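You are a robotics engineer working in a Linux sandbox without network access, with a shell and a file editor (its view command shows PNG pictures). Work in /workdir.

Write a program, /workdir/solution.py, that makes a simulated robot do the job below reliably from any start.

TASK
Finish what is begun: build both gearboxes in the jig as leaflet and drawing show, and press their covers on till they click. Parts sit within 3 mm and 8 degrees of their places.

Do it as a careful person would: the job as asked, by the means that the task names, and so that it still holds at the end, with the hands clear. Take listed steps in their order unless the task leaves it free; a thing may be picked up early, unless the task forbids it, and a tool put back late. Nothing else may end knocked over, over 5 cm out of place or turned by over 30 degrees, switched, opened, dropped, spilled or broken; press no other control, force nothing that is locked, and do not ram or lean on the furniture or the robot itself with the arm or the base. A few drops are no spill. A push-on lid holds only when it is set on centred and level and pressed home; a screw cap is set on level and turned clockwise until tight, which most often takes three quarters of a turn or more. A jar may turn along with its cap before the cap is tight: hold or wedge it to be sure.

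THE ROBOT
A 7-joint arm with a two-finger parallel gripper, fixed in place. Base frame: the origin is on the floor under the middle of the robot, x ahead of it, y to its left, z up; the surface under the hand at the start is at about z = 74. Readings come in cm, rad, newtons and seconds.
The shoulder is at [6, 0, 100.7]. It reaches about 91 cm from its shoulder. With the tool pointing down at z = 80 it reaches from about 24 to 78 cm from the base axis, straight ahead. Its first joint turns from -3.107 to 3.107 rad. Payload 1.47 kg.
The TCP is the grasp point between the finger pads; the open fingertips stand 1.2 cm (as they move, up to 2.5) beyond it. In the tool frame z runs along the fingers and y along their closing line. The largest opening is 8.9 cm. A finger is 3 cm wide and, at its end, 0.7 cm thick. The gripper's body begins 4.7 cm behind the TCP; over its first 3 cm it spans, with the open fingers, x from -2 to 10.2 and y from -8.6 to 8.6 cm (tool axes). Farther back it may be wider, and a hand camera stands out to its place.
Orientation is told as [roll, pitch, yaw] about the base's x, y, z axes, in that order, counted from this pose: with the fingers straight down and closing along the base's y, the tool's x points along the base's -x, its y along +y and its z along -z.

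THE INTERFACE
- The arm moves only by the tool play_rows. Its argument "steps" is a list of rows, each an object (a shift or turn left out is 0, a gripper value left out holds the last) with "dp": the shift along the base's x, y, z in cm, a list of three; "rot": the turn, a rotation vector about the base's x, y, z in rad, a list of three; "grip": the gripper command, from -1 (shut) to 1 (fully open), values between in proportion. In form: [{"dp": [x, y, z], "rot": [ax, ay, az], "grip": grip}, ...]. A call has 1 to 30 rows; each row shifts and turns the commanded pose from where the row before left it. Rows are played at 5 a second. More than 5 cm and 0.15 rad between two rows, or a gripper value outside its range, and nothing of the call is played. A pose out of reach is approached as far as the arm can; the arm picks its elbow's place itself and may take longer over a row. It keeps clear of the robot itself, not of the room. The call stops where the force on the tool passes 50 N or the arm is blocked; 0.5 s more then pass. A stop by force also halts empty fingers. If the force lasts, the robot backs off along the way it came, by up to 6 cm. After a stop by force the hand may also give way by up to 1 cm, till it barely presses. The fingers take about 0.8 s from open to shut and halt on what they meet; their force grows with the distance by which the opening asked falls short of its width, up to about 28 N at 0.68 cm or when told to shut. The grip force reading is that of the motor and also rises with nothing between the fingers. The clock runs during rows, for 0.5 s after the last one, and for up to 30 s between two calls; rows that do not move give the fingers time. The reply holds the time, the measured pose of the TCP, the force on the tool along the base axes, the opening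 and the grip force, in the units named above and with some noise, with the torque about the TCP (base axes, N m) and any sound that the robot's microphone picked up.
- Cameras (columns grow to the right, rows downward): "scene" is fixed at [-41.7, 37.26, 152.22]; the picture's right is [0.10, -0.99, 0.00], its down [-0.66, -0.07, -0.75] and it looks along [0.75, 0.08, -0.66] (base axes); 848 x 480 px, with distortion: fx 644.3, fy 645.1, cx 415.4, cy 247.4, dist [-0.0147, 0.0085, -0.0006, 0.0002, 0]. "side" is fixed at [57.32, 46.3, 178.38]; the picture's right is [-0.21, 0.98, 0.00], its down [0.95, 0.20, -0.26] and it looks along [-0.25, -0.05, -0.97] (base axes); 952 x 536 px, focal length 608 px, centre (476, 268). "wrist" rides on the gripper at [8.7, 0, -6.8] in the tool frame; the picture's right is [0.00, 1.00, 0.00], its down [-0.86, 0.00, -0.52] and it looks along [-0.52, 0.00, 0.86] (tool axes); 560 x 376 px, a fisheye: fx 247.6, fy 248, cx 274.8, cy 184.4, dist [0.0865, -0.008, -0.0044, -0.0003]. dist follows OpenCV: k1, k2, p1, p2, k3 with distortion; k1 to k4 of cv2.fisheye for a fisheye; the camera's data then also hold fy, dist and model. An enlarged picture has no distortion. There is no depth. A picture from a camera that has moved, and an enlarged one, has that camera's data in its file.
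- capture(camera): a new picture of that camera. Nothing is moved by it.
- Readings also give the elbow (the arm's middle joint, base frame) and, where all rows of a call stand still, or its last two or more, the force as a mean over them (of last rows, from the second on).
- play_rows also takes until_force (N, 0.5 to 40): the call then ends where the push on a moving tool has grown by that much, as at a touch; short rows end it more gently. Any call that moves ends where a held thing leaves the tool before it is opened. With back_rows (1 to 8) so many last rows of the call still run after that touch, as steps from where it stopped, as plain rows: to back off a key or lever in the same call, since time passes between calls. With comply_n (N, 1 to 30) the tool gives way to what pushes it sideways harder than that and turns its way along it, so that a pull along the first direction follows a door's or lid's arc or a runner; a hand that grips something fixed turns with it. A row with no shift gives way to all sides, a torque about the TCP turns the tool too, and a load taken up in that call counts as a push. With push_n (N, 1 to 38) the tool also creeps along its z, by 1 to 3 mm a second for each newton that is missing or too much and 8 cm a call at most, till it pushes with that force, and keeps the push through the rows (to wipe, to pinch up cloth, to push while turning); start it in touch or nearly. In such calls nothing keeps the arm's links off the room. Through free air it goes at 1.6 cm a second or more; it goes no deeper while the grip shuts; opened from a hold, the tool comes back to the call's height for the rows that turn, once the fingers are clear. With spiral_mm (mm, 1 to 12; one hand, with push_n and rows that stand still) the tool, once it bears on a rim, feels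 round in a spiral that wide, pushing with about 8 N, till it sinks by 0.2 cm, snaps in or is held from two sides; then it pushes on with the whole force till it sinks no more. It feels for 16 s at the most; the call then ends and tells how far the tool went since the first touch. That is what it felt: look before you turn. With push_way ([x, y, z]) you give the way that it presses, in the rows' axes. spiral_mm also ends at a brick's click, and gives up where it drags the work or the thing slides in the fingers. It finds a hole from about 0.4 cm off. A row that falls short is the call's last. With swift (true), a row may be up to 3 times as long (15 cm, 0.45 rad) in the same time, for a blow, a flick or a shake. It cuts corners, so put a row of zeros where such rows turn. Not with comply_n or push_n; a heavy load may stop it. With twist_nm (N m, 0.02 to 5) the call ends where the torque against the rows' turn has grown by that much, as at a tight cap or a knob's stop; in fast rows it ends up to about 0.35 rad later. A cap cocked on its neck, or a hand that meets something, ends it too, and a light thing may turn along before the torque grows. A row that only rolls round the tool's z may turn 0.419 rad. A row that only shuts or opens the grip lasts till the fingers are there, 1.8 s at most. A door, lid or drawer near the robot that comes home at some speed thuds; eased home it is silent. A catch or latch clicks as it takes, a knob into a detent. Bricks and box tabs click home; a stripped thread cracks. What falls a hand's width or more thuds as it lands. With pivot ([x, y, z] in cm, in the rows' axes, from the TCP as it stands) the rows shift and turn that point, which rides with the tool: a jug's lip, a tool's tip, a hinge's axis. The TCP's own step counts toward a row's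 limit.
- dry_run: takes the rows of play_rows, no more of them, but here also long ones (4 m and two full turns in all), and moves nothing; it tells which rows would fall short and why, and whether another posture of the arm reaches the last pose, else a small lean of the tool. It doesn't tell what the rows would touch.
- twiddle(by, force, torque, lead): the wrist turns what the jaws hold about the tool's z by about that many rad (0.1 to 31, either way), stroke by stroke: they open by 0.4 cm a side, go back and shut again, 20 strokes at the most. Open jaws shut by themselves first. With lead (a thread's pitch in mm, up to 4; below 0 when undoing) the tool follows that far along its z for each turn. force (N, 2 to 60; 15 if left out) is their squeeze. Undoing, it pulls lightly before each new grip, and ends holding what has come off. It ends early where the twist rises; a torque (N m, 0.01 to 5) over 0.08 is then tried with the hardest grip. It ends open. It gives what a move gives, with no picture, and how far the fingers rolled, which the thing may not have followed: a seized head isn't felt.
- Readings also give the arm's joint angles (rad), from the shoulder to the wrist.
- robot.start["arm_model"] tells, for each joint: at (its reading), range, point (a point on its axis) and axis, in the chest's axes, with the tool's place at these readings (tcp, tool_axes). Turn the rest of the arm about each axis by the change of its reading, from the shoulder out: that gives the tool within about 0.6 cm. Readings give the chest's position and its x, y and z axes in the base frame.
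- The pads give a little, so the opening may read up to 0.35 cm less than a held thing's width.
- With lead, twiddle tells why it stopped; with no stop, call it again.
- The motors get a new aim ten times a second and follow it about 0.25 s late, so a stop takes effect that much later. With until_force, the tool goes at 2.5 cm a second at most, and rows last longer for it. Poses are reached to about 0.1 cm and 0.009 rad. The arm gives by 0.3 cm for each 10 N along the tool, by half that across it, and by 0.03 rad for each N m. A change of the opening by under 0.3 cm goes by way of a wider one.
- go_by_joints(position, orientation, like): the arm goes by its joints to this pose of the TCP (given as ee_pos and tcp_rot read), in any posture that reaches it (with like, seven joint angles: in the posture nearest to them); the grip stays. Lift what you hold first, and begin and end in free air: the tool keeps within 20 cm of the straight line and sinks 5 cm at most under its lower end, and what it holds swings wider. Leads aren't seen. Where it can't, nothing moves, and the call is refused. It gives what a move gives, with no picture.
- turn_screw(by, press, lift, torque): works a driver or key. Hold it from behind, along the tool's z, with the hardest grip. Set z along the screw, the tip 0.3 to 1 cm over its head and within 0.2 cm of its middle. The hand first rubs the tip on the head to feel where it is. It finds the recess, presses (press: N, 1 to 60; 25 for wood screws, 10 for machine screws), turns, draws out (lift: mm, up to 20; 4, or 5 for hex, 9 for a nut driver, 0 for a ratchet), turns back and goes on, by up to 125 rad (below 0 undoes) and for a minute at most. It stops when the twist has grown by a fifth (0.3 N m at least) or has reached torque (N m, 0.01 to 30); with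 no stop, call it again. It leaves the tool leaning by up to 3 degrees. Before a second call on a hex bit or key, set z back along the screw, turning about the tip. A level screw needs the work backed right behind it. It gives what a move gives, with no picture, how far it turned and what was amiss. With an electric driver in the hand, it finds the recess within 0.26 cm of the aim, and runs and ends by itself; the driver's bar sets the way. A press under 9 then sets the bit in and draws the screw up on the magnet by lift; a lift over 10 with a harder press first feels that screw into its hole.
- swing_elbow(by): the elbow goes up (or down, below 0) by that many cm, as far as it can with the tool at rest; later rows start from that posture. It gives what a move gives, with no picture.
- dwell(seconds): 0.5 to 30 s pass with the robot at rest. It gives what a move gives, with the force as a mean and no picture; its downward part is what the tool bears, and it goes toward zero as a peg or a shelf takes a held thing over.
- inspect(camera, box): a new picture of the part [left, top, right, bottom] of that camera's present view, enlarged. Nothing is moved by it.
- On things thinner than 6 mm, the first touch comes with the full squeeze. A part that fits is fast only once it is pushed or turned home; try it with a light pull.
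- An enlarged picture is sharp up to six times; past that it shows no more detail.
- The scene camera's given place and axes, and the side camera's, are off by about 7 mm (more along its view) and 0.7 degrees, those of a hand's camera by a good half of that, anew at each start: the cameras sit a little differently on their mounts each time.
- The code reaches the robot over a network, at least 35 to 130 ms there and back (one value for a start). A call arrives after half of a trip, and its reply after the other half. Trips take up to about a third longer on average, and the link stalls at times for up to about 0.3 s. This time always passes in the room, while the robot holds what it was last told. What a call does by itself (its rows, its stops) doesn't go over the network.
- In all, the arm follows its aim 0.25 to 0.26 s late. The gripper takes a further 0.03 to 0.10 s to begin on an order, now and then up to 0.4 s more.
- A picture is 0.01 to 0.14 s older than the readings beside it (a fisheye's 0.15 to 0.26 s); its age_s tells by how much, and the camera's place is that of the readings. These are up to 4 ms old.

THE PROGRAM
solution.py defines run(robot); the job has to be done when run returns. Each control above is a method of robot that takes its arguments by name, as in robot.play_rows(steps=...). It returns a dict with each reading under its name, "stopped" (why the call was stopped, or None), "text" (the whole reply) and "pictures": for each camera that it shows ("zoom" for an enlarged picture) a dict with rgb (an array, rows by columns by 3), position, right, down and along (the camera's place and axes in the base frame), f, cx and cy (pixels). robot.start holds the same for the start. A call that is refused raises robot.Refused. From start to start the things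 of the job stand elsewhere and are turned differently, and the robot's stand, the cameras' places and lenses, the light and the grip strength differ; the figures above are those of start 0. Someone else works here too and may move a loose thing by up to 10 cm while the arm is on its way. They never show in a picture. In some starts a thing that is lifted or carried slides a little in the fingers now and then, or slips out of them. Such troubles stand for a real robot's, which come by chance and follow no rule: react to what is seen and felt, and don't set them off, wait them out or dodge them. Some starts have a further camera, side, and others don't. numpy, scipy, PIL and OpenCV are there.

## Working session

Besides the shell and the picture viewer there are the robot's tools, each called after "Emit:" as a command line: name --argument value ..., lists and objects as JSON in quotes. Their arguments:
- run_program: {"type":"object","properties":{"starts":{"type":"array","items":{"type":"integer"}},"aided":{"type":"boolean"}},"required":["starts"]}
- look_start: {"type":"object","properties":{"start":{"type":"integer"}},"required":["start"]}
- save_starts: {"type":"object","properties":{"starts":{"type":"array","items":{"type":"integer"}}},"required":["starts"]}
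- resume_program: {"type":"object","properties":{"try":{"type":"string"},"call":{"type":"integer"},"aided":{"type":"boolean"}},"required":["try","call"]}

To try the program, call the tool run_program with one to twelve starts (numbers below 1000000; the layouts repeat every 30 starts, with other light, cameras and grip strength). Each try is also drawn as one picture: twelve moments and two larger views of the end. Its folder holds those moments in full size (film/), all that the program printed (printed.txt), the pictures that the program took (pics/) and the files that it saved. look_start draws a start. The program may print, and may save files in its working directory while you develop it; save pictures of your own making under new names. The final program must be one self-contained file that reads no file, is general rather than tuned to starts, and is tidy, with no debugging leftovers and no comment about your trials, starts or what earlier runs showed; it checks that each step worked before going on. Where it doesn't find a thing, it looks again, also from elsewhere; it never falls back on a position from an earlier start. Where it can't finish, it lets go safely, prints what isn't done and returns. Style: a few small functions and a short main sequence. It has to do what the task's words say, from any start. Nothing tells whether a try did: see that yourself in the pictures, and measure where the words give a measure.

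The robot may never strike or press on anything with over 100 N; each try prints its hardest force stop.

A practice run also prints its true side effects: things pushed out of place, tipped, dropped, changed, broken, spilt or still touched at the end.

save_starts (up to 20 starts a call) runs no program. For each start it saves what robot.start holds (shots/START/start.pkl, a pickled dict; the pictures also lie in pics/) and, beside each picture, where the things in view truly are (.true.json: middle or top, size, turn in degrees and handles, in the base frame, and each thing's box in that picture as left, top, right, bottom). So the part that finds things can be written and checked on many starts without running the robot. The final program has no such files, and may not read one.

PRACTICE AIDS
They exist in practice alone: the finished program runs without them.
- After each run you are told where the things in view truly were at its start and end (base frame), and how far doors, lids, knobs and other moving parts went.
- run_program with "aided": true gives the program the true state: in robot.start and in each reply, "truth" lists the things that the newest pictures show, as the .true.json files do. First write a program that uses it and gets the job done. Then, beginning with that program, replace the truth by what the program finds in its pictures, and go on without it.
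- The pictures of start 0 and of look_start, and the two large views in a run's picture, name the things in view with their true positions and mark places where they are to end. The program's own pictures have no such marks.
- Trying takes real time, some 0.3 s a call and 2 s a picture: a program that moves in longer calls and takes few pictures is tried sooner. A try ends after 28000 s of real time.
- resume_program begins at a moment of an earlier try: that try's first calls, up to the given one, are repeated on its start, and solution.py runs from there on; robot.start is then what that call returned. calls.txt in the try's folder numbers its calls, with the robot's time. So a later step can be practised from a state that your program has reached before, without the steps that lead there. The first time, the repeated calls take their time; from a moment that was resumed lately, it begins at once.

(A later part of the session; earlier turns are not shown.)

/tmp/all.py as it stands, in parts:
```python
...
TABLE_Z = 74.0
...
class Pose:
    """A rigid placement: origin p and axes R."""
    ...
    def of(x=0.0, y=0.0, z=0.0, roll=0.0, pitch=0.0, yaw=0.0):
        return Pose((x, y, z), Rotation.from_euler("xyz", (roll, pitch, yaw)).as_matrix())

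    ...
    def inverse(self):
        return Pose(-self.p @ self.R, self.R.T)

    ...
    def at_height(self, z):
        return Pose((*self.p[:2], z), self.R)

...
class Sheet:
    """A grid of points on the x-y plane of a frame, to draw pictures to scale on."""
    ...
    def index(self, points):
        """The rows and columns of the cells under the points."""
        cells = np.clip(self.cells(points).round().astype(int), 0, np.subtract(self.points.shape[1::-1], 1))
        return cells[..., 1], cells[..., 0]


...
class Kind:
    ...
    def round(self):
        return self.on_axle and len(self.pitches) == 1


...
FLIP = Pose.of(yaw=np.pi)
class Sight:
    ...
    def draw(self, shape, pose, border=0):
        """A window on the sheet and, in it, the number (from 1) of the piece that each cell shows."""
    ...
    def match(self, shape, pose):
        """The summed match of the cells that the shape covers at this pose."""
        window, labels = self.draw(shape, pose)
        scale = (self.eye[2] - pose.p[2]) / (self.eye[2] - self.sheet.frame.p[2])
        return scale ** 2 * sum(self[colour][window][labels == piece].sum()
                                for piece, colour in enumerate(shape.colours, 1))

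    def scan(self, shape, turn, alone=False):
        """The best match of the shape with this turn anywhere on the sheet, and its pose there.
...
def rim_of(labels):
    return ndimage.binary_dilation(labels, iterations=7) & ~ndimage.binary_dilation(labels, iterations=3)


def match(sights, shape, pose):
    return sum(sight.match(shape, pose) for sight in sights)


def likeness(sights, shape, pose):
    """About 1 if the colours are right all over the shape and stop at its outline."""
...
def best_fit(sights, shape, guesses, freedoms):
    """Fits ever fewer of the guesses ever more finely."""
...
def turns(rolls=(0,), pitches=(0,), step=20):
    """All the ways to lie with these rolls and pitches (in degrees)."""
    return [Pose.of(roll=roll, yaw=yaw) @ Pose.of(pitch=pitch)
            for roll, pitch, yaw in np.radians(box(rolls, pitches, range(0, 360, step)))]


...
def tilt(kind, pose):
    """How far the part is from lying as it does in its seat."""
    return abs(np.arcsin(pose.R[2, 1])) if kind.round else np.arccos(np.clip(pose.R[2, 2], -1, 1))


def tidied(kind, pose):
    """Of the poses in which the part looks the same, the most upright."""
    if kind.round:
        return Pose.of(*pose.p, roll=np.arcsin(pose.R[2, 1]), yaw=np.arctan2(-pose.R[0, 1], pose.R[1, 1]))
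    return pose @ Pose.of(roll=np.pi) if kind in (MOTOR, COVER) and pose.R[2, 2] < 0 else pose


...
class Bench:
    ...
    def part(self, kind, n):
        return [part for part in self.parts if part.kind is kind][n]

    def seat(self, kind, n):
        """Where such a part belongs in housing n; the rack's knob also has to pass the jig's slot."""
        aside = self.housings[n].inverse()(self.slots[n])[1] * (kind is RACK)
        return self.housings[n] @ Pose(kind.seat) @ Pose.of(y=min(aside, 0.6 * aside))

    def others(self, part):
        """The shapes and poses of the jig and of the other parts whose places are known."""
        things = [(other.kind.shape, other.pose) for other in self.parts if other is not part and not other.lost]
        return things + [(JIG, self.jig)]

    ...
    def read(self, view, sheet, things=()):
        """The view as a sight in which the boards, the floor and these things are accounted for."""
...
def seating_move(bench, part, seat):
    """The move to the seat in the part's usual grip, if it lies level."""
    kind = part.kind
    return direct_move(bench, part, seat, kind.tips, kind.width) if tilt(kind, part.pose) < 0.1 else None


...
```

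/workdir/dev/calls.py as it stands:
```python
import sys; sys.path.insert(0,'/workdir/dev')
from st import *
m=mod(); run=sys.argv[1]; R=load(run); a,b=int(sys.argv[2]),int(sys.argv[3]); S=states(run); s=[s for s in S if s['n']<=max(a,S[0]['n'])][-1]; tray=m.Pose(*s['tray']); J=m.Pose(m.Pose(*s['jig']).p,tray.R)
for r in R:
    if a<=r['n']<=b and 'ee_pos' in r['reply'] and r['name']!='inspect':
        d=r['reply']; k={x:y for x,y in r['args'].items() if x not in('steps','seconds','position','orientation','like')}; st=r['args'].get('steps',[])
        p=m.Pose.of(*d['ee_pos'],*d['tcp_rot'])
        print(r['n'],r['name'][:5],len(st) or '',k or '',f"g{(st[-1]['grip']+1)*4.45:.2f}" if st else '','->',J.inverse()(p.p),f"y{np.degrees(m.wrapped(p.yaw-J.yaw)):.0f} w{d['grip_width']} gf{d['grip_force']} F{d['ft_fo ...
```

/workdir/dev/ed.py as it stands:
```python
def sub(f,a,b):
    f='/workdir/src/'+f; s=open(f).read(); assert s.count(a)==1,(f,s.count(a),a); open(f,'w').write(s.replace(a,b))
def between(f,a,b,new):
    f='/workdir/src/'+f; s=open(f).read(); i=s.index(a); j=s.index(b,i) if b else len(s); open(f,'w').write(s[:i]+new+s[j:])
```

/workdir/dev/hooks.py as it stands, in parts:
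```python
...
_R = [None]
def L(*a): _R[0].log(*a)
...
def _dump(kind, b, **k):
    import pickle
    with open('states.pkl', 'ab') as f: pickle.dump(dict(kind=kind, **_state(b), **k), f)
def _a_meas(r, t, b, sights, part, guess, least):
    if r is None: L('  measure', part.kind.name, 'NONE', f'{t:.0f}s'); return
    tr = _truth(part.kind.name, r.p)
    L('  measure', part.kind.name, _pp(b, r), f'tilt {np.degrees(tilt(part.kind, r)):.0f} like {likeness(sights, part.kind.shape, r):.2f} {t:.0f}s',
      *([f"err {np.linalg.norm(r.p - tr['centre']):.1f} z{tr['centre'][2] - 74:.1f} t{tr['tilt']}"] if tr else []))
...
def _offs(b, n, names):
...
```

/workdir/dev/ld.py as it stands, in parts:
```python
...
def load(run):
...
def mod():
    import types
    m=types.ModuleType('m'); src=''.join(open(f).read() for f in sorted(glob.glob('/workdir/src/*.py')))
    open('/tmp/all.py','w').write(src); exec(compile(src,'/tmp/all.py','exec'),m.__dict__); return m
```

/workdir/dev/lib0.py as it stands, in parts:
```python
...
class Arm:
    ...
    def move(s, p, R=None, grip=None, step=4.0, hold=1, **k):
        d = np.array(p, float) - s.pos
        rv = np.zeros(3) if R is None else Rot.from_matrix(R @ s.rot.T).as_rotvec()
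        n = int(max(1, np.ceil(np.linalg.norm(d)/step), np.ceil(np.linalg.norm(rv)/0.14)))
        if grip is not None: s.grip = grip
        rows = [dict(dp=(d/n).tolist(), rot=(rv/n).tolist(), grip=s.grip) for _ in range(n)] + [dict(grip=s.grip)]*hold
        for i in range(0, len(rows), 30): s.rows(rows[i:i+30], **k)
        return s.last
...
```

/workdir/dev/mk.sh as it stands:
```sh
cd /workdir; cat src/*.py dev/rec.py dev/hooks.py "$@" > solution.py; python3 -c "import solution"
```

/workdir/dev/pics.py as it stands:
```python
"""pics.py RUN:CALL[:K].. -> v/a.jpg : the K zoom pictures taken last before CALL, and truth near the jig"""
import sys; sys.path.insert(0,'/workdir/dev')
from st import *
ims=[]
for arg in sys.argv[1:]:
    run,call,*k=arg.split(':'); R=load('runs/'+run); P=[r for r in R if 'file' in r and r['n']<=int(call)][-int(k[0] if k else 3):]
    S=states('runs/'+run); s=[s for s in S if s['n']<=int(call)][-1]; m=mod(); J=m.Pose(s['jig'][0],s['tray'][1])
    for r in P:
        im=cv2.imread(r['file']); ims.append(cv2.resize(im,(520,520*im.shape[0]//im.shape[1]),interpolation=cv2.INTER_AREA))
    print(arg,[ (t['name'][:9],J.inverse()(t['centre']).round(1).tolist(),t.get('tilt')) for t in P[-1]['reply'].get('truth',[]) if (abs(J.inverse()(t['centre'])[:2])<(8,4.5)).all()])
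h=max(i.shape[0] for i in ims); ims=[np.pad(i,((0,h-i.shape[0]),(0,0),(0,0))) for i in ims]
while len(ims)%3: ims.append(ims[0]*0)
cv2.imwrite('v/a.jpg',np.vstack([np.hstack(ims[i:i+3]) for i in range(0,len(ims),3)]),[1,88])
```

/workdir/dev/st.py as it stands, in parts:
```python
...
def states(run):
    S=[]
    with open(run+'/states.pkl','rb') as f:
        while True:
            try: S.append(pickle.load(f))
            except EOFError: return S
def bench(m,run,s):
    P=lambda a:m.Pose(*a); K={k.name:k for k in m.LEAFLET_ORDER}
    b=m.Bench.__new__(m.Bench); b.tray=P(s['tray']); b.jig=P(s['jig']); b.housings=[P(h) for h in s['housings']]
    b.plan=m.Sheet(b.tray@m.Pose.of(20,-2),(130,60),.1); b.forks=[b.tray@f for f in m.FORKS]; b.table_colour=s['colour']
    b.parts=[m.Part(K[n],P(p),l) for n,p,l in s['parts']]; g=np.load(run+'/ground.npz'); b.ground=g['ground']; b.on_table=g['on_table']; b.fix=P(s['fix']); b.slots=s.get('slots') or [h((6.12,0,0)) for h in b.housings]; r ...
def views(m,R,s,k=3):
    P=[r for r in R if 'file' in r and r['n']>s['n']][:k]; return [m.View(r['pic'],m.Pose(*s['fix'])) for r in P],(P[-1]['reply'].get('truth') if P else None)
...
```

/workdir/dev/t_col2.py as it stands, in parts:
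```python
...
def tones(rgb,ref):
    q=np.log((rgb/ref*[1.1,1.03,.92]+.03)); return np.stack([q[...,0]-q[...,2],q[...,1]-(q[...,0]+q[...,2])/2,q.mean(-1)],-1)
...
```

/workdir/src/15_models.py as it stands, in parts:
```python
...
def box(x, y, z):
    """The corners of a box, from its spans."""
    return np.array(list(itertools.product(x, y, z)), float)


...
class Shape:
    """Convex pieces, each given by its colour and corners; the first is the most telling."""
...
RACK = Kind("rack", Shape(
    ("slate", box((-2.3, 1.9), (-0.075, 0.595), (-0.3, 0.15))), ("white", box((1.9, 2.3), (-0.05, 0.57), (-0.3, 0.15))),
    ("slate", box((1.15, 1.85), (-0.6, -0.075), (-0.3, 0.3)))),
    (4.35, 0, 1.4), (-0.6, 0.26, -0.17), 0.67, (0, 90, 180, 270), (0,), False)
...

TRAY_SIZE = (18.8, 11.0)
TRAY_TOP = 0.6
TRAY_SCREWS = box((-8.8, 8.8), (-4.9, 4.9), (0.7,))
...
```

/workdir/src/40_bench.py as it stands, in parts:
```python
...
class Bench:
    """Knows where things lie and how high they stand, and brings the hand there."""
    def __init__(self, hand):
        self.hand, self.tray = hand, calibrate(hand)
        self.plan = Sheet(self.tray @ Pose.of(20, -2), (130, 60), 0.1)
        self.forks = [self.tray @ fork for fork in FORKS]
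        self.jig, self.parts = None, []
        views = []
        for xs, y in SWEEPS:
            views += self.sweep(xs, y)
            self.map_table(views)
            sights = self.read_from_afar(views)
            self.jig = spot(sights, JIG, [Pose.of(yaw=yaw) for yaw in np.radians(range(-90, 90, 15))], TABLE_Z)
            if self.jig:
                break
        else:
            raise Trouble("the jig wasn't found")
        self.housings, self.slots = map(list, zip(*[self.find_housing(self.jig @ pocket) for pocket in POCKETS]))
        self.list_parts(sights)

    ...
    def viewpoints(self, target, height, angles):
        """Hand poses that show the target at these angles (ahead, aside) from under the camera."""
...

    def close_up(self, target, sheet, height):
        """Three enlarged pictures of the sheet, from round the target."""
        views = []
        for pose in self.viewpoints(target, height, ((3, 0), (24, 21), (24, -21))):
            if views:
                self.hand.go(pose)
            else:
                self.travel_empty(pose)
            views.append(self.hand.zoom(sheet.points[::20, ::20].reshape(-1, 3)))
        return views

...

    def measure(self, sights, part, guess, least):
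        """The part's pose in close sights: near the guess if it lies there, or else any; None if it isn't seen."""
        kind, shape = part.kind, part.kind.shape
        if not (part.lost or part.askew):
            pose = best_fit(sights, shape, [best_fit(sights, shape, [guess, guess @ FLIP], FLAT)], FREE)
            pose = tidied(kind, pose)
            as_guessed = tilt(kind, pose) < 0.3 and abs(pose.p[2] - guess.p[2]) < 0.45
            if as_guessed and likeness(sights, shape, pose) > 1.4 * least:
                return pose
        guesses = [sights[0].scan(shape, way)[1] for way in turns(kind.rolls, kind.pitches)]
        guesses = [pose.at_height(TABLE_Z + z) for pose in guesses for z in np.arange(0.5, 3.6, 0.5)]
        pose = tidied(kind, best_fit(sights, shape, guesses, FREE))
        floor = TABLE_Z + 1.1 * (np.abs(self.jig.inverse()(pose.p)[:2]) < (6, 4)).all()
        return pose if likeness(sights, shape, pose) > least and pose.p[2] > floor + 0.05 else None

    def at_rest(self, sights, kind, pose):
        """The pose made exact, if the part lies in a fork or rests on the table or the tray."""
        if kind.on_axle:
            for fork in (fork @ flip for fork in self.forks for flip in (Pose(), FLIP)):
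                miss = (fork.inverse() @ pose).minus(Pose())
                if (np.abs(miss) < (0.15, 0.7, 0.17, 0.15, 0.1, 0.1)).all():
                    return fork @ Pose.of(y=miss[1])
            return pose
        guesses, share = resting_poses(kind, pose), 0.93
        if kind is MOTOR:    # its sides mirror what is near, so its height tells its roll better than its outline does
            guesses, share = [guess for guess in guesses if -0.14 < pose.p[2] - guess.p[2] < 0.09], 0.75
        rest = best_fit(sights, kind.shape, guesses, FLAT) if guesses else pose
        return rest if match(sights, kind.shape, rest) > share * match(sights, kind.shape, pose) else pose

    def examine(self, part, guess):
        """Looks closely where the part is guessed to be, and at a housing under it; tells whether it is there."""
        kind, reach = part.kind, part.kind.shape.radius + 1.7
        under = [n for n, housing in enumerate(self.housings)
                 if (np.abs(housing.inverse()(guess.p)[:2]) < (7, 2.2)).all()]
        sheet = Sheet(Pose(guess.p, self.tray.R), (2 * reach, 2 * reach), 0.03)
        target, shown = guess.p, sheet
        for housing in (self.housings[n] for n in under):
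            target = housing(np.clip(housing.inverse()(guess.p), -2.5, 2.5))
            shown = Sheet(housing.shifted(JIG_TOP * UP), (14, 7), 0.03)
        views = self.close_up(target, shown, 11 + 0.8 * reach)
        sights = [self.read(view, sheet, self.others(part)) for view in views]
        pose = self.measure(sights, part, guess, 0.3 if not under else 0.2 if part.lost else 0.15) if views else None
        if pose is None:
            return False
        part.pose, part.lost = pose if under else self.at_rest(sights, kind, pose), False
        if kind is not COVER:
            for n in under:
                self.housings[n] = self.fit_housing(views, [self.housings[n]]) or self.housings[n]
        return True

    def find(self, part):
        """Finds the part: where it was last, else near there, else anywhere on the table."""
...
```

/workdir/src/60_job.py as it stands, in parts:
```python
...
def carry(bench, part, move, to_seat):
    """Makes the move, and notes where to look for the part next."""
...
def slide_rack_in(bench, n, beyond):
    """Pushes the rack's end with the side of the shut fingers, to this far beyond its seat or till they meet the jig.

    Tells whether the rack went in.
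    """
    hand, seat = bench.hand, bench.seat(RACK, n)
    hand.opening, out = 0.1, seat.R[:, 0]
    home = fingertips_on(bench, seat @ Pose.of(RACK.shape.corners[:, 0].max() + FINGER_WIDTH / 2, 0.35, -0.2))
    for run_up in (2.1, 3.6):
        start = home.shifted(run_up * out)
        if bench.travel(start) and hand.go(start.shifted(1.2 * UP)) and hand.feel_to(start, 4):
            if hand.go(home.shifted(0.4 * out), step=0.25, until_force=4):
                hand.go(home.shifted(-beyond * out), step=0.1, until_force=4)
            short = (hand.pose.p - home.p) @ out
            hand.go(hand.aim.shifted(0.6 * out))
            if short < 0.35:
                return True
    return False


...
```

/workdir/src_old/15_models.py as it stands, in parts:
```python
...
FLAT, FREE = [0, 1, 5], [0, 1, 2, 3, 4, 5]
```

View /workdir/v/a.jpg

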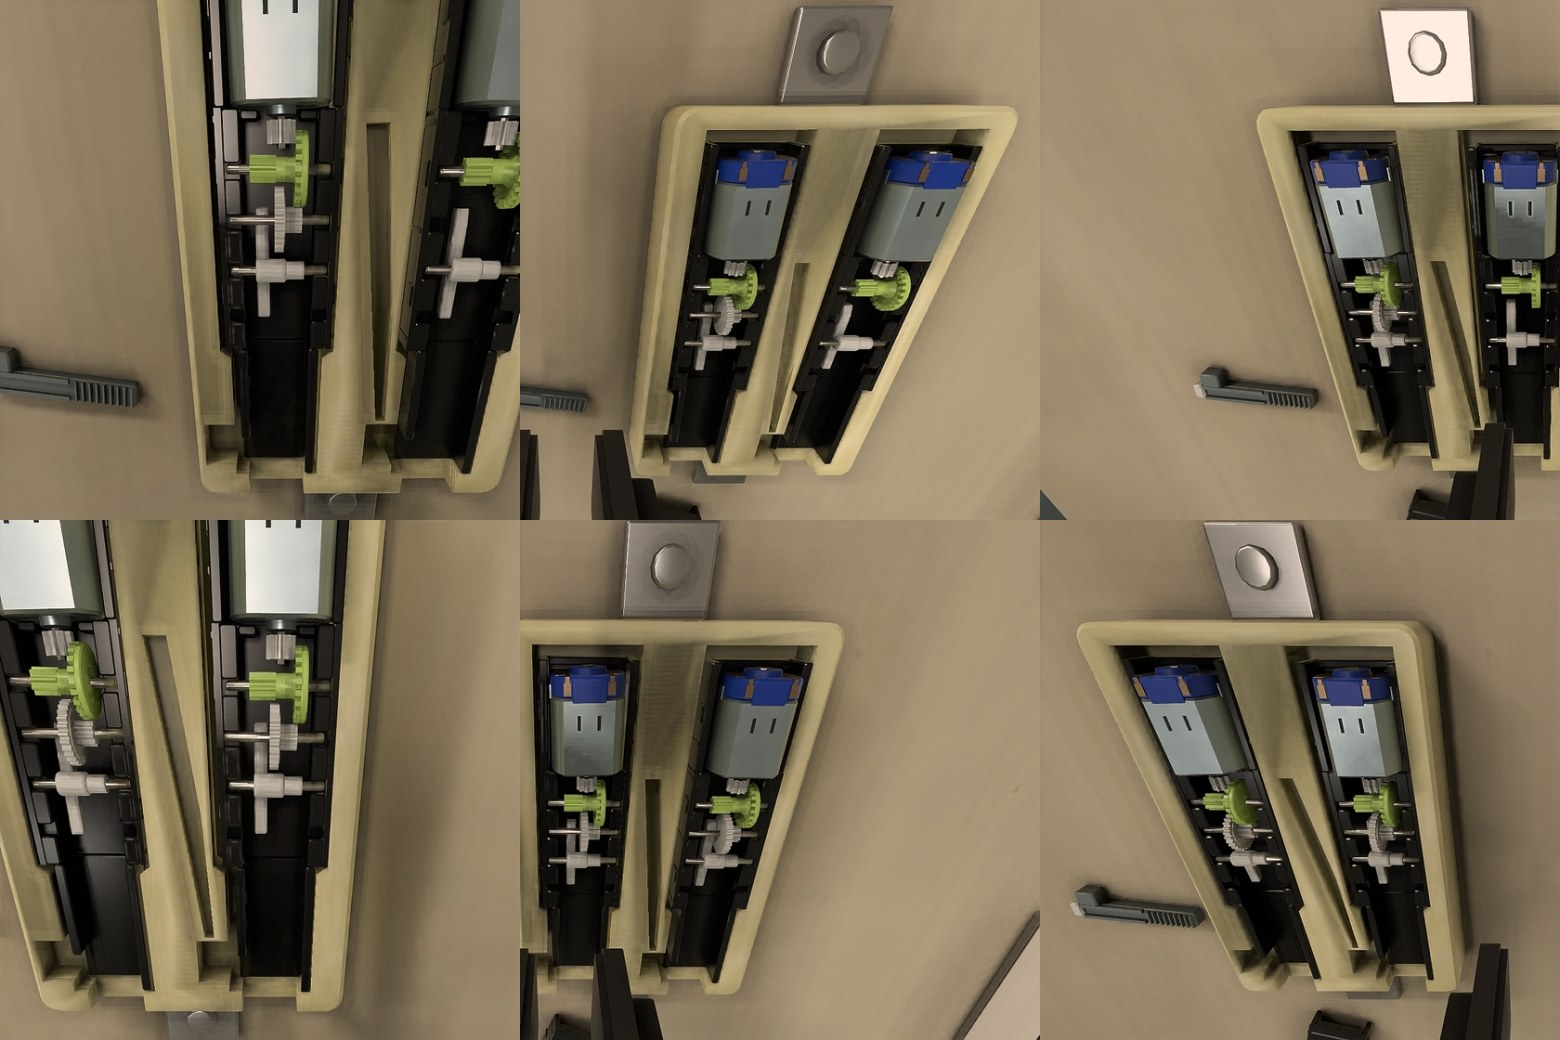

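```bash
cd /workdir && cat dev/ld.py; ls runs/*/pics -d; cat > dev/t_like.py <<'E'
import sys; sys.path.insert(0,'/workdir/dev')
from st import *
m=mod()
for run in sys.argv[2:]:
    R=load(run)
    for s in states(run):
        if s['kind']!='examine': continue
        b=bench(m,run,s); part=b.parts[s['part']]
        if sys.argv[1] not in part.kind.name: continue
        g=m.Pose(*s['guess'])
        if not (np.abs(b.jig.inverse()(g.p)[:2])<(7,4)).all(): continue
        V,T=views(m,R,s); k=part.kind; reach=k.shape.radius+1.7
        sheet=m.Sheet(m.Pose(g.p,b.tray.R),(2*reach,2*reach),.03)
        S=[b.read(v,sheet,b.others(part)) for v in V]
        p=m.tidied(k,m.best_fit(S,k.shape,[m.best_fit(S,k.shape,[g,g@m.FLIP],m.FLAT)],m.FREE))
        sums=np.zeros(4); tn=[]; fr=[]
        for q in S:
            w,l=q.draw(k.shape,p,8); rim=m.rim_of(l)
            sums+=(q.match(k.shape,p),q.seen[w][l>0].sum(),q[k.shape.colours[0]][w][rim].sum(),q.seen[w][rim].sum())
            tn.append(q.tones[w][(l==1)|(l==2)]); fr.append(q.free[w][l>0].mean())
        tn=np.vstack(tn)
        print(run[-7:],s['n'],'in %.2f rim %.2f free %.2f'%(sums[0]/(sums[1]+100),.3-sums[2]/(sums[3]+100),np.mean(fr)),'colour',b.table_colour.round(),'tones',np.percentile(tn,[15,50,85],axis=0).T.round(2).tolist())
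E
python3 dev/t_like.py step runs/036_*
```

```text
import pickle,glob,json,cv2,numpy as np,os
def load(run):
    R=[]
    with open(run+'/rec.pkl','rb') as f:
        while True:
            try: R.append(pickle.load(f))
            except EOFError: break
    files=[x for x in sorted(glob.glob(run+'/pics/*.png'),key=lambda x:int(os.path.basename(x).split('_')[0])) if not os.path.basename(x).startswith('000_')]
    k=len(files)-sum(len(r['pics']) for r in R)
    for r in R:
        for c,p in r['pics'].items():
            r['file']=files[k]; k+=1; r['pic']=Lazy(p); r['pic'].file=r['file']
    return R
class Lazy(dict):
    def __missing__(s,k):
        if k!='rgb': raise KeyError(k)
        s[k]=cv2.imread(s.file)[...,::-1].copy(); return s[k]
def mod():
    import types
    m=types.ModuleType('m'); src=''.join(open(f).read() for f in sorted(glob.glob('/workdir/src/*.py')))
    open('/tmp/all.py','w').write(src); exec(compile(src,'/tmp/all.py','exec'),m.__dict__); return m
runs/036_start74/pics
runs/036_start76/pics
runs/036_start77/pics
runs/036_start78/pics
start74 353 in 0.15 rim 1.04 free 0.60 colour [160. 141. 114.] tones [[-0.01, 0.02, 0.19], [-0.02, -0.01, 0.01], [-0.84, -0.19, 0.1]]
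start74 400 in 0.19 rim 1.07 free 0.55 colour [160. 141. 114.] tones [[-0.02, 0.01, 0.11], [-0.02, -0.01, 0.0], [-0.73, -0.21, 0.12]]
start76 394 in 0.29 rim 0.99 free 0.53 colour [187. 185. 161.] tones [[-0.0, 0.01, 0.05], [-0.01, 0.0, 0.01], [-0.7, -0.25, 0.03]]
start76 430 in 0.33 rim 0.97 free 0.61 colour [187. 185. 161.] tones [[0.0, 0.02, 0.06], [-0.01, -0.0, 0.01], [-0.64, -0.18, 0.1]]
start77 417 in 0.24 rim 0.95 free 0.51 colour [147. 146. 128.] tones [[-0.01, 0.01, 0.05], [-0.01, -0.0, 0.02], [-0.82, -0.23, 0.09]]
start77 460 in 0.27 rim 0.87 free 0.57 colour [147. 146. 128.] tones [[-0.01, 0.01, 0.05], [-0.01, -0.0, 0.02], [-0.79, -0.21, 0.12]]
start78 353 in 0.33 rim 0.98 free 0.63 colour [166. 154. 128.] tones [[0.0, 0.02, 0.09], [-0.01, -0.0, 0.01], [-0.56, -0.08, 0.2]]
start78 403 in 0.35 rim 0.98 free 0.64 colour [166. 154. 128.] tones [[0.01, 0.02, 0.08], [-0.01, -0.01, 0.0], [-0.46, -0.04, 0.22]]
```

```bash
cd /workdir && cat > dev/t_absent.py <<'E'
"""likeness of a part guessed at its seat: when it is there, and when it is not yet there"""
import sys; sys.path.insert(0,'/workdir/dev')
from st import *
m=mod(); O=m.LEAFLET_ORDER
for run in sys.argv[1:]:
    R=load(run); out={}
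    for s in states(run):
        if s['kind']!='examine': continue
        b=bench(m,run,s); part=b.parts[s['part']]; g=m.Pose(*s['guess'])
        if part.lost or part.kind is m.COVER: continue
        ns=[n for n in (0,1) if np.linalg.norm(b.seat(part.kind,n).p-g.p)<.3]
        if not ns: continue
        n=ns[0]; V,T=views(m,R,s)
        for j in (0,1):
            k=O[O.index(part.kind)+j]
            if k is m.COVER: continue
            q=part if j==0 else b.part(k,n); g=b.seat(k,n); reach=k.shape.radius+1.7
            sheet=m.Sheet(m.Pose(g.p,b.tray.R),(2*reach,2*reach),.03)
            S=[b.read(v,sheet,b.others(q)) for v in V]
            p=m.tidied(k,m.best_fit(S,k.shape,[m.best_fit(S,k.shape,[g,g@m.FLIP],m.FLAT)],m.FREE))
            ok=m.tilt(k,p)<.3 and abs(p.p[2]-g.p[2])<.45
            out.setdefault((k.name,j),[]).append('%.2f%s'%(m.likeness(S,k.shape,p),'' if ok else '*')+('(%.1f)'%np.linalg.norm(p.p-g.p) if j else ''))
    for j in (0,1): print(run[-7:],('there ','absent')[j],' | '.join(k[:4]+' '+' '.join(v) for (k,i),v in out.items() if i==j))
E
python3 dev/t_absent.py runs/036_*
```

```text
start74 there  moto 0.44 0.63 | crow 0.56 0.55 | stop 0.54 0.55 | step 0.15 0.19 | cam  0.31 0.28 | rack 0.43 0.38
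start74 absent crow 0.00(4.5) 0.00(4.8) | stop 0.00(4.7) 0.00(5.5) | step -0.41(0.7) -0.45(0.7) | cam  0.00(4.7) 0.00(4.0) | rack 0.00(8.3) 0.00(7.7)
start76 there  moto 0.52 0.59 | crow 0.67 0.69 | stop 0.68 0.65 | step 0.29 0.33 | cam  0.42 0.44 0.48 | rack 0.51 0.59
start76 absent crow -0.82(0.8) 0.00(5.1) | stop 0.00(5.1) 0.00*(5.0) | step -0.14(0.9) -0.25(1.1) | cam  0.00(4.8) 0.00(4.8) | rack 0.00(6.8) 0.00(6.5) 0.00(6.5)
start77 there  moto 0.58 0.61 | crow 0.62 0.62 | stop 0.60 0.61 | step 0.24 0.27 | cam  0.42 0.38 | rack 0.54 0.45
start77 absent crow -0.82(1.6) 0.00(4.5) | stop 0.00(5.4) 0.00(5.5) | step -0.19(1.0) -0.24(0.8) | cam  0.00(4.6) 0.00(4.3) | rack 0.00(6.8) 0.00(5.6)
start78 there  moto 0.56 0.49 | crow 0.70 0.72 | stop 0.73 0.70 | step 0.33 0.35 | cam  0.57 0.56 0.49 0.54 | rack 0.57 0.60
start78 absent crow 0.00(3.8) 0.00(5.3) | stop 0.00(5.2) 0.00(5.6) | step -0.20(0.7) -0.16(1.1) | cam  0.00(4.7) 0.00(4.0) | rack 0.00(6.8) 0.00(6.5) 0.00(6.8) 0.00(6.2)
```

```bash
cd /workdir && python3 dev/calls.py runs/036_start78 476 493 | cut -c1-230; python3 dev/pics.py 036_start78:450 036_start78:476
```

```text
477 play_ 5  g1.28 -> [ 2.79 -1.87  6.96] y0 w1.25 gf0.1 F[-0.6, -0.1, 0.4] 
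478 play_ 2  g1.28 -> [ 2.81 -1.86  6.95] y0 w1.25 gf0.0 F[-0.4, 0.1, 0.1] 
479 play_ 6 {'until_force': 5} g1.28 -> [ 2.75 -1.86  5.01] y0 w1.25 gf0.0 F[0.2, -0.4, 0.9] 
480 play_ 4  g1.28 -> [ 2.69 -1.79  4.73] y0 w1.25 gf0.0 F[-1.0, -0.7, 0.3] 
481 play_ 5  g0.00 -> [ 2.66 -1.65  4.85] y0 w0.27 gf24.9 F[0.1, 0.6, 0.1] stopped in row 2: the force on the tool passed its
482 play_ 4 {'until_force': 15} g0.00 -> [ 2.65 -1.69  6.04] y0 w0.27 gf24.3 F[-0.9, -0.4, 0.1] 
483 play_ 4  g0.00 -> [ 2.68 -1.58  6.47] y0 w0.27 gf24.7 F[0.3, 0.2, -0.2] 
484 play_ 2  g0.00 -> [ 2.7  -1.57  6.04] y0 w0.27 gf24.6 F[0.4, -0.1, -1.6] 
485 play_ 4 {'until_force': 5} g0.00 -> [ 2.72 -1.54  5.2 ] y0 w0.27 gf24.6 F[0.5, 1.0, 1.0] 
486 play_ 4  g0.00 -> [ 2.6  -1.58  4.9 ] y0 w0.27 gf24.7 F[-0.6, -0.5, -0.4] 
487 play_ 4  g0.00 -> [ 2.74 -1.59  4.94] y0 w0.27 gf25.0 F[-0.4, -0.8, 0.0] 
488 play_ 4  g0.00 -> [ 2.62 -1.65  4.89] y0 w0.27 gf24.6 F[0.9, 0.6, 0.3] 
489 play_ 4  g0.00 -> [ 2.61 -1.6   4.97] y0 w0.27 gf24.3 F[0.2, 0.0, 0.4] 
490 play_ 4  g0.00 -> [ 2.65 -1.55  4.9 ] y0 w0.27 gf24.5 F[-0.2, 0.1, 0.7] 
491 play_ 3  g0.88 -> [ 2.64 -1.55  4.89] y0 w0.8 gf0.1 F[0.1, -0.3, -0.4] 
492 play_ 4  g0.88 -> [ 2.65 -1.62  6.3 ] y0 w0.8 gf0.2 F[-0.1, -0.1, 0.6] 
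493 play_ 4  g1.55 -> [ 2.48 -1.94  6.44] y0 w1.49 gf0.0 F[0.7, 0.4, 1.0] 
036_start78:450 [('housing h', [0.2, 2.5, 1.4], 0), ('can motor', [-3.6, -2.0, 1.9], 0), ('crown whe', [-1.5, 2.5, 1.8], 90), ('stop pawl', [0.4, 2.4, 1.7], 90), ('step whee', [-0.6, -1.9, 1.8], 90), ('housing h', [0.1, -1.9, 1.4], 0), ('can motor', [-3.5, 2.4, 1.9], 0), ('crown whe', [-1.6, -1.9, 1.8], 90), ('stop pawl', [0.4, -1.9, 1.7], 90), ('step whee', [-0.5, 2.5, 1.8], 90), ('cam wheel', [1.4, -2.1, 2.0], 97)]
036_start78:476 [('housing h', [0.2, 2.5, 1.4], 0), ('can motor', [-3.6, -1.9, 1.9], 0), ('crown whe', [-1.5, 2.5, 1.8], 90), ('stop pawl', [0.4, 2.4, 1.7], 90), ('step whee', [-0.6, -1.8, 1.8], 90), ('housing h', [0.2, -1.9, 1.4], 0), ('can motor', [-3.5, 2.4, 1.9], 0), ('crown whe', [-1.6, -1.9, 1.8], 90), ('stop pawl', [0.4, -1.9, 1.7], 90), ('step whee', [-0.5, 2.5, 1.8], 90), ('cam wheel', [1.4, -2.0, 2.0], 97)]
```

View /workdir/v/a.jpg

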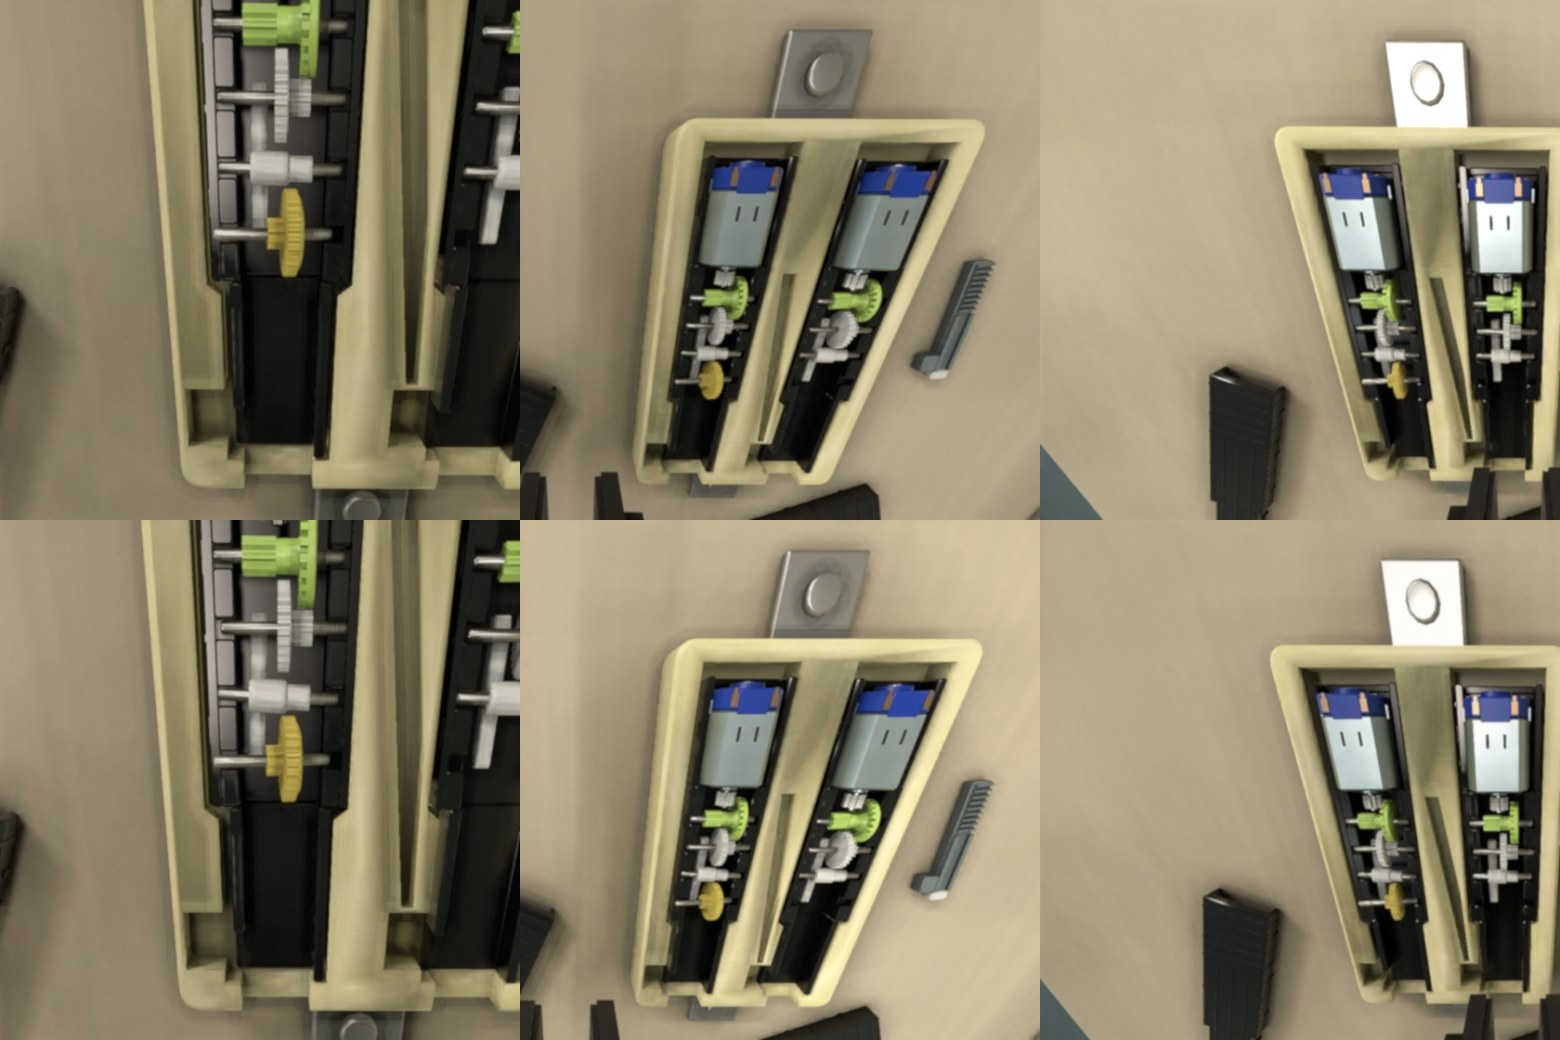

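```bash
cd /workdir && grep -c "" /dev/null; grep -H "passed its limit" runs/0[2-3]*/log.txt | sed 's/(the readings.*one//' | cut -c1-200; ls -d runs/0[2-3]*/ | wc -l; cat dev/ed.py
```

```text
0
runs/022_start35/log.txt:[188 311s]    # stopped in row 3: the force on the tool passed its limit at 50 N   [] [42.24, 24.75, 78.5] 2.81
runs/025_start54/log.txt:[558 1014s]    # stopped in row 2: the force on the tool passed its limit at 54 N   [] [41.58, 44.12, 77.4] 1.78
runs/036_start78/log.txt:[481 699s]    # stopped in row 2: the force on the tool passed its limit at 50 N   [] [42.0, 25.38, 78.85] 0.27
83
def sub(f,a,b):
    f='/workdir/src/'+f; s=open(f).read(); assert s.count(a)==1,(f,s.count(a),a); open(f,'w').write(s.replace(a,b))
def between(f,a,b,new):
    f='/workdir/src/'+f; s=open(f).read(); i=s.index(a); j=s.index(b,i) if b else len(s); open(f,'w').write(s[:i]+new+s[j:])
```

```bash
cd /workdir && cp -r src src_bak_1240 && cat > /tmp/e.py <<'E'
import sys; sys.path.insert(0,'/workdir/dev')
from ed import *
between('40_bench.py','    def measure(self','    def at_rest','''    def measure(self, sights, part, guess, in_jig):
        """The part's pose in close sights: near the guess, unless another is clearly better; None if it isn't seen."""
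        kind, shape, score = part.kind, part.kind.shape, 0
        least, faint = (0.2 if part.lost else 0.15, 0.05) if in_jig else (0.3, 0.3)    # in the jig, parts hide each other
        if not (part.lost or part.askew):
            near = tidied(kind, best_fit(sights, shape, [best_fit(sights, shape, [guess, guess @ FLIP], FLAT)], FREE))
            if tilt(kind, near) < 0.3 and abs(near.p[2] - guess.p[2]) < 0.45:
                score = likeness(sights, shape, near)
            if score > 1.4 * least:
                return near
        guesses = [sights[0].scan(shape, way)[1] for way in turns(kind.rolls, kind.pitches)]
        guesses = [pose.at_height(TABLE_Z + z) for pose in guesses for z in np.arange(0.5, 3.6, 0.5)]
        pose = tidied(kind, best_fit(sights, shape, guesses, FREE))
        floor = TABLE_Z + 1.1 * (np.abs(self.jig.inverse()(pose.p)[:2]) < (6, 4)).all()
        if likeness(sights, shape, pose) > max(least, score + 0.1 * in_jig) and pose.p[2] > floor + 0.05:
            return pose
        return near if score > faint else None

''')
sub('40_bench.py','self.measure(sights, part, guess, 0.3 if not under else 0.2 if part.lost else 0.15)','self.measure(sights, part, guess, bool(under))')
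between('40_bench.py','    def close_up(self','        views = []\n        for pose in self.viewpoints','''    def close_up(self, target, sheet, height, angles=((3, 0), (24, 21), (24, -21))):
        """Enlarged pictures of the sheet, from round the target."""
''')
sub('40_bench.py','self.viewpoints(target, height, ((3, 0), (24, 21), (24, -21)))','self.viewpoints(target, height, angles)')
sub('40_bench.py','''    def measure(self''','''    def shows_rack_astray(self, n):
        """Whether, seen from above, the jig's slot at housing n is empty or the rack stands out beyond it."""
        seat = self.seat(RACK, n)
        sheet = Sheet(seat @ Pose.of(2.5), (5, 5), 0.03)
        sights = [self.read(view, sheet) for view in self.close_up(sheet.frame.p, sheet, 13, [(3, 0)])]
        return any(match(sights, shape, seat) > 0 for shape in RACK_ASTRAY)

    def measure(self''')
sub('15_models.py','''
TRAY_SIZE =''','''RACK_ASTRAY = (Shape(("table", box((1.65, 2), (0, 0.5), (0, 0.15)))),      # no rack where its end belongs
               Shape(("slate", box((2.9, 3.5), (0, 0.5), (-0.1, 0.05)))))    # a rack beyond that

TRAY_SIZE =''')
sub('60_job.py','''            if short < 0.35:
                return True
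''','''            if short < 0.35:
                return not bench.shows_rack_astray(n)
''')
E
python3 /tmp/e.py && sed -i 's/def _a_meas(r, t, b, sights, part, guess, least)/def _a_meas(r, t, b, sights, part, guess, in_jig)/' dev/hooks.py && cat >> dev/hooks.py <<'E'
_astray = Bench.shows_rack_astray
def _astray2(b, n):
    global match
    m0, got = match, []
    def m1(sights, shape, pose):
        got[:] = [m0(sights, s, pose) / max(1, sum((q.draw(s, pose)[1] > 0).sum() for q in sights)) for s in RACK_ASTRAY]; return m0(sights, shape, pose)
    match = m1; _R[0].tag = 'astray'; _dump('astray', b, h=n)
    try: r = _astray(b, n)
    finally: match = m0
    L('  ASTRAY' if r else '  rack seen', n, np.round(got, 2), _offs(b, n, ['slide rack'])); return r
Bench.shows_rack_astray = _astray2
E
cat > dev/exp_racks.py <<'E'

# only racks and covers; rack 0 is laid out of place once
_OUT = {0: None}
_in = install
def install(b, part, n):
    if part.kind is not RACK: return
    if n in _OUT:
        _OUT.pop(n); out = (2.6, 3.1, 3.7, 6.5)[int(b.table_colour.sum()) % 4]
        b.find(part); seat = b.seat(RACK, n); move = seating_move(b, part, seat @ Pose.of(out))
        if move:
            L('RACK LAID OUT', out); carry(b, part, move, True)
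            if part.pose is move.goal: part.pose = seat; return
    _in(b, part, n)
_fd = feels_down
def feels_down(b, kind, n): return _fd(b, kind, n) if kind is RACK else True
E
awk 'length>120{print FILENAME": "FNR}' src/*.py; bash dev/mk.sh dev/exp_racks.py
```

```text
src/40_bench.py: 214
```

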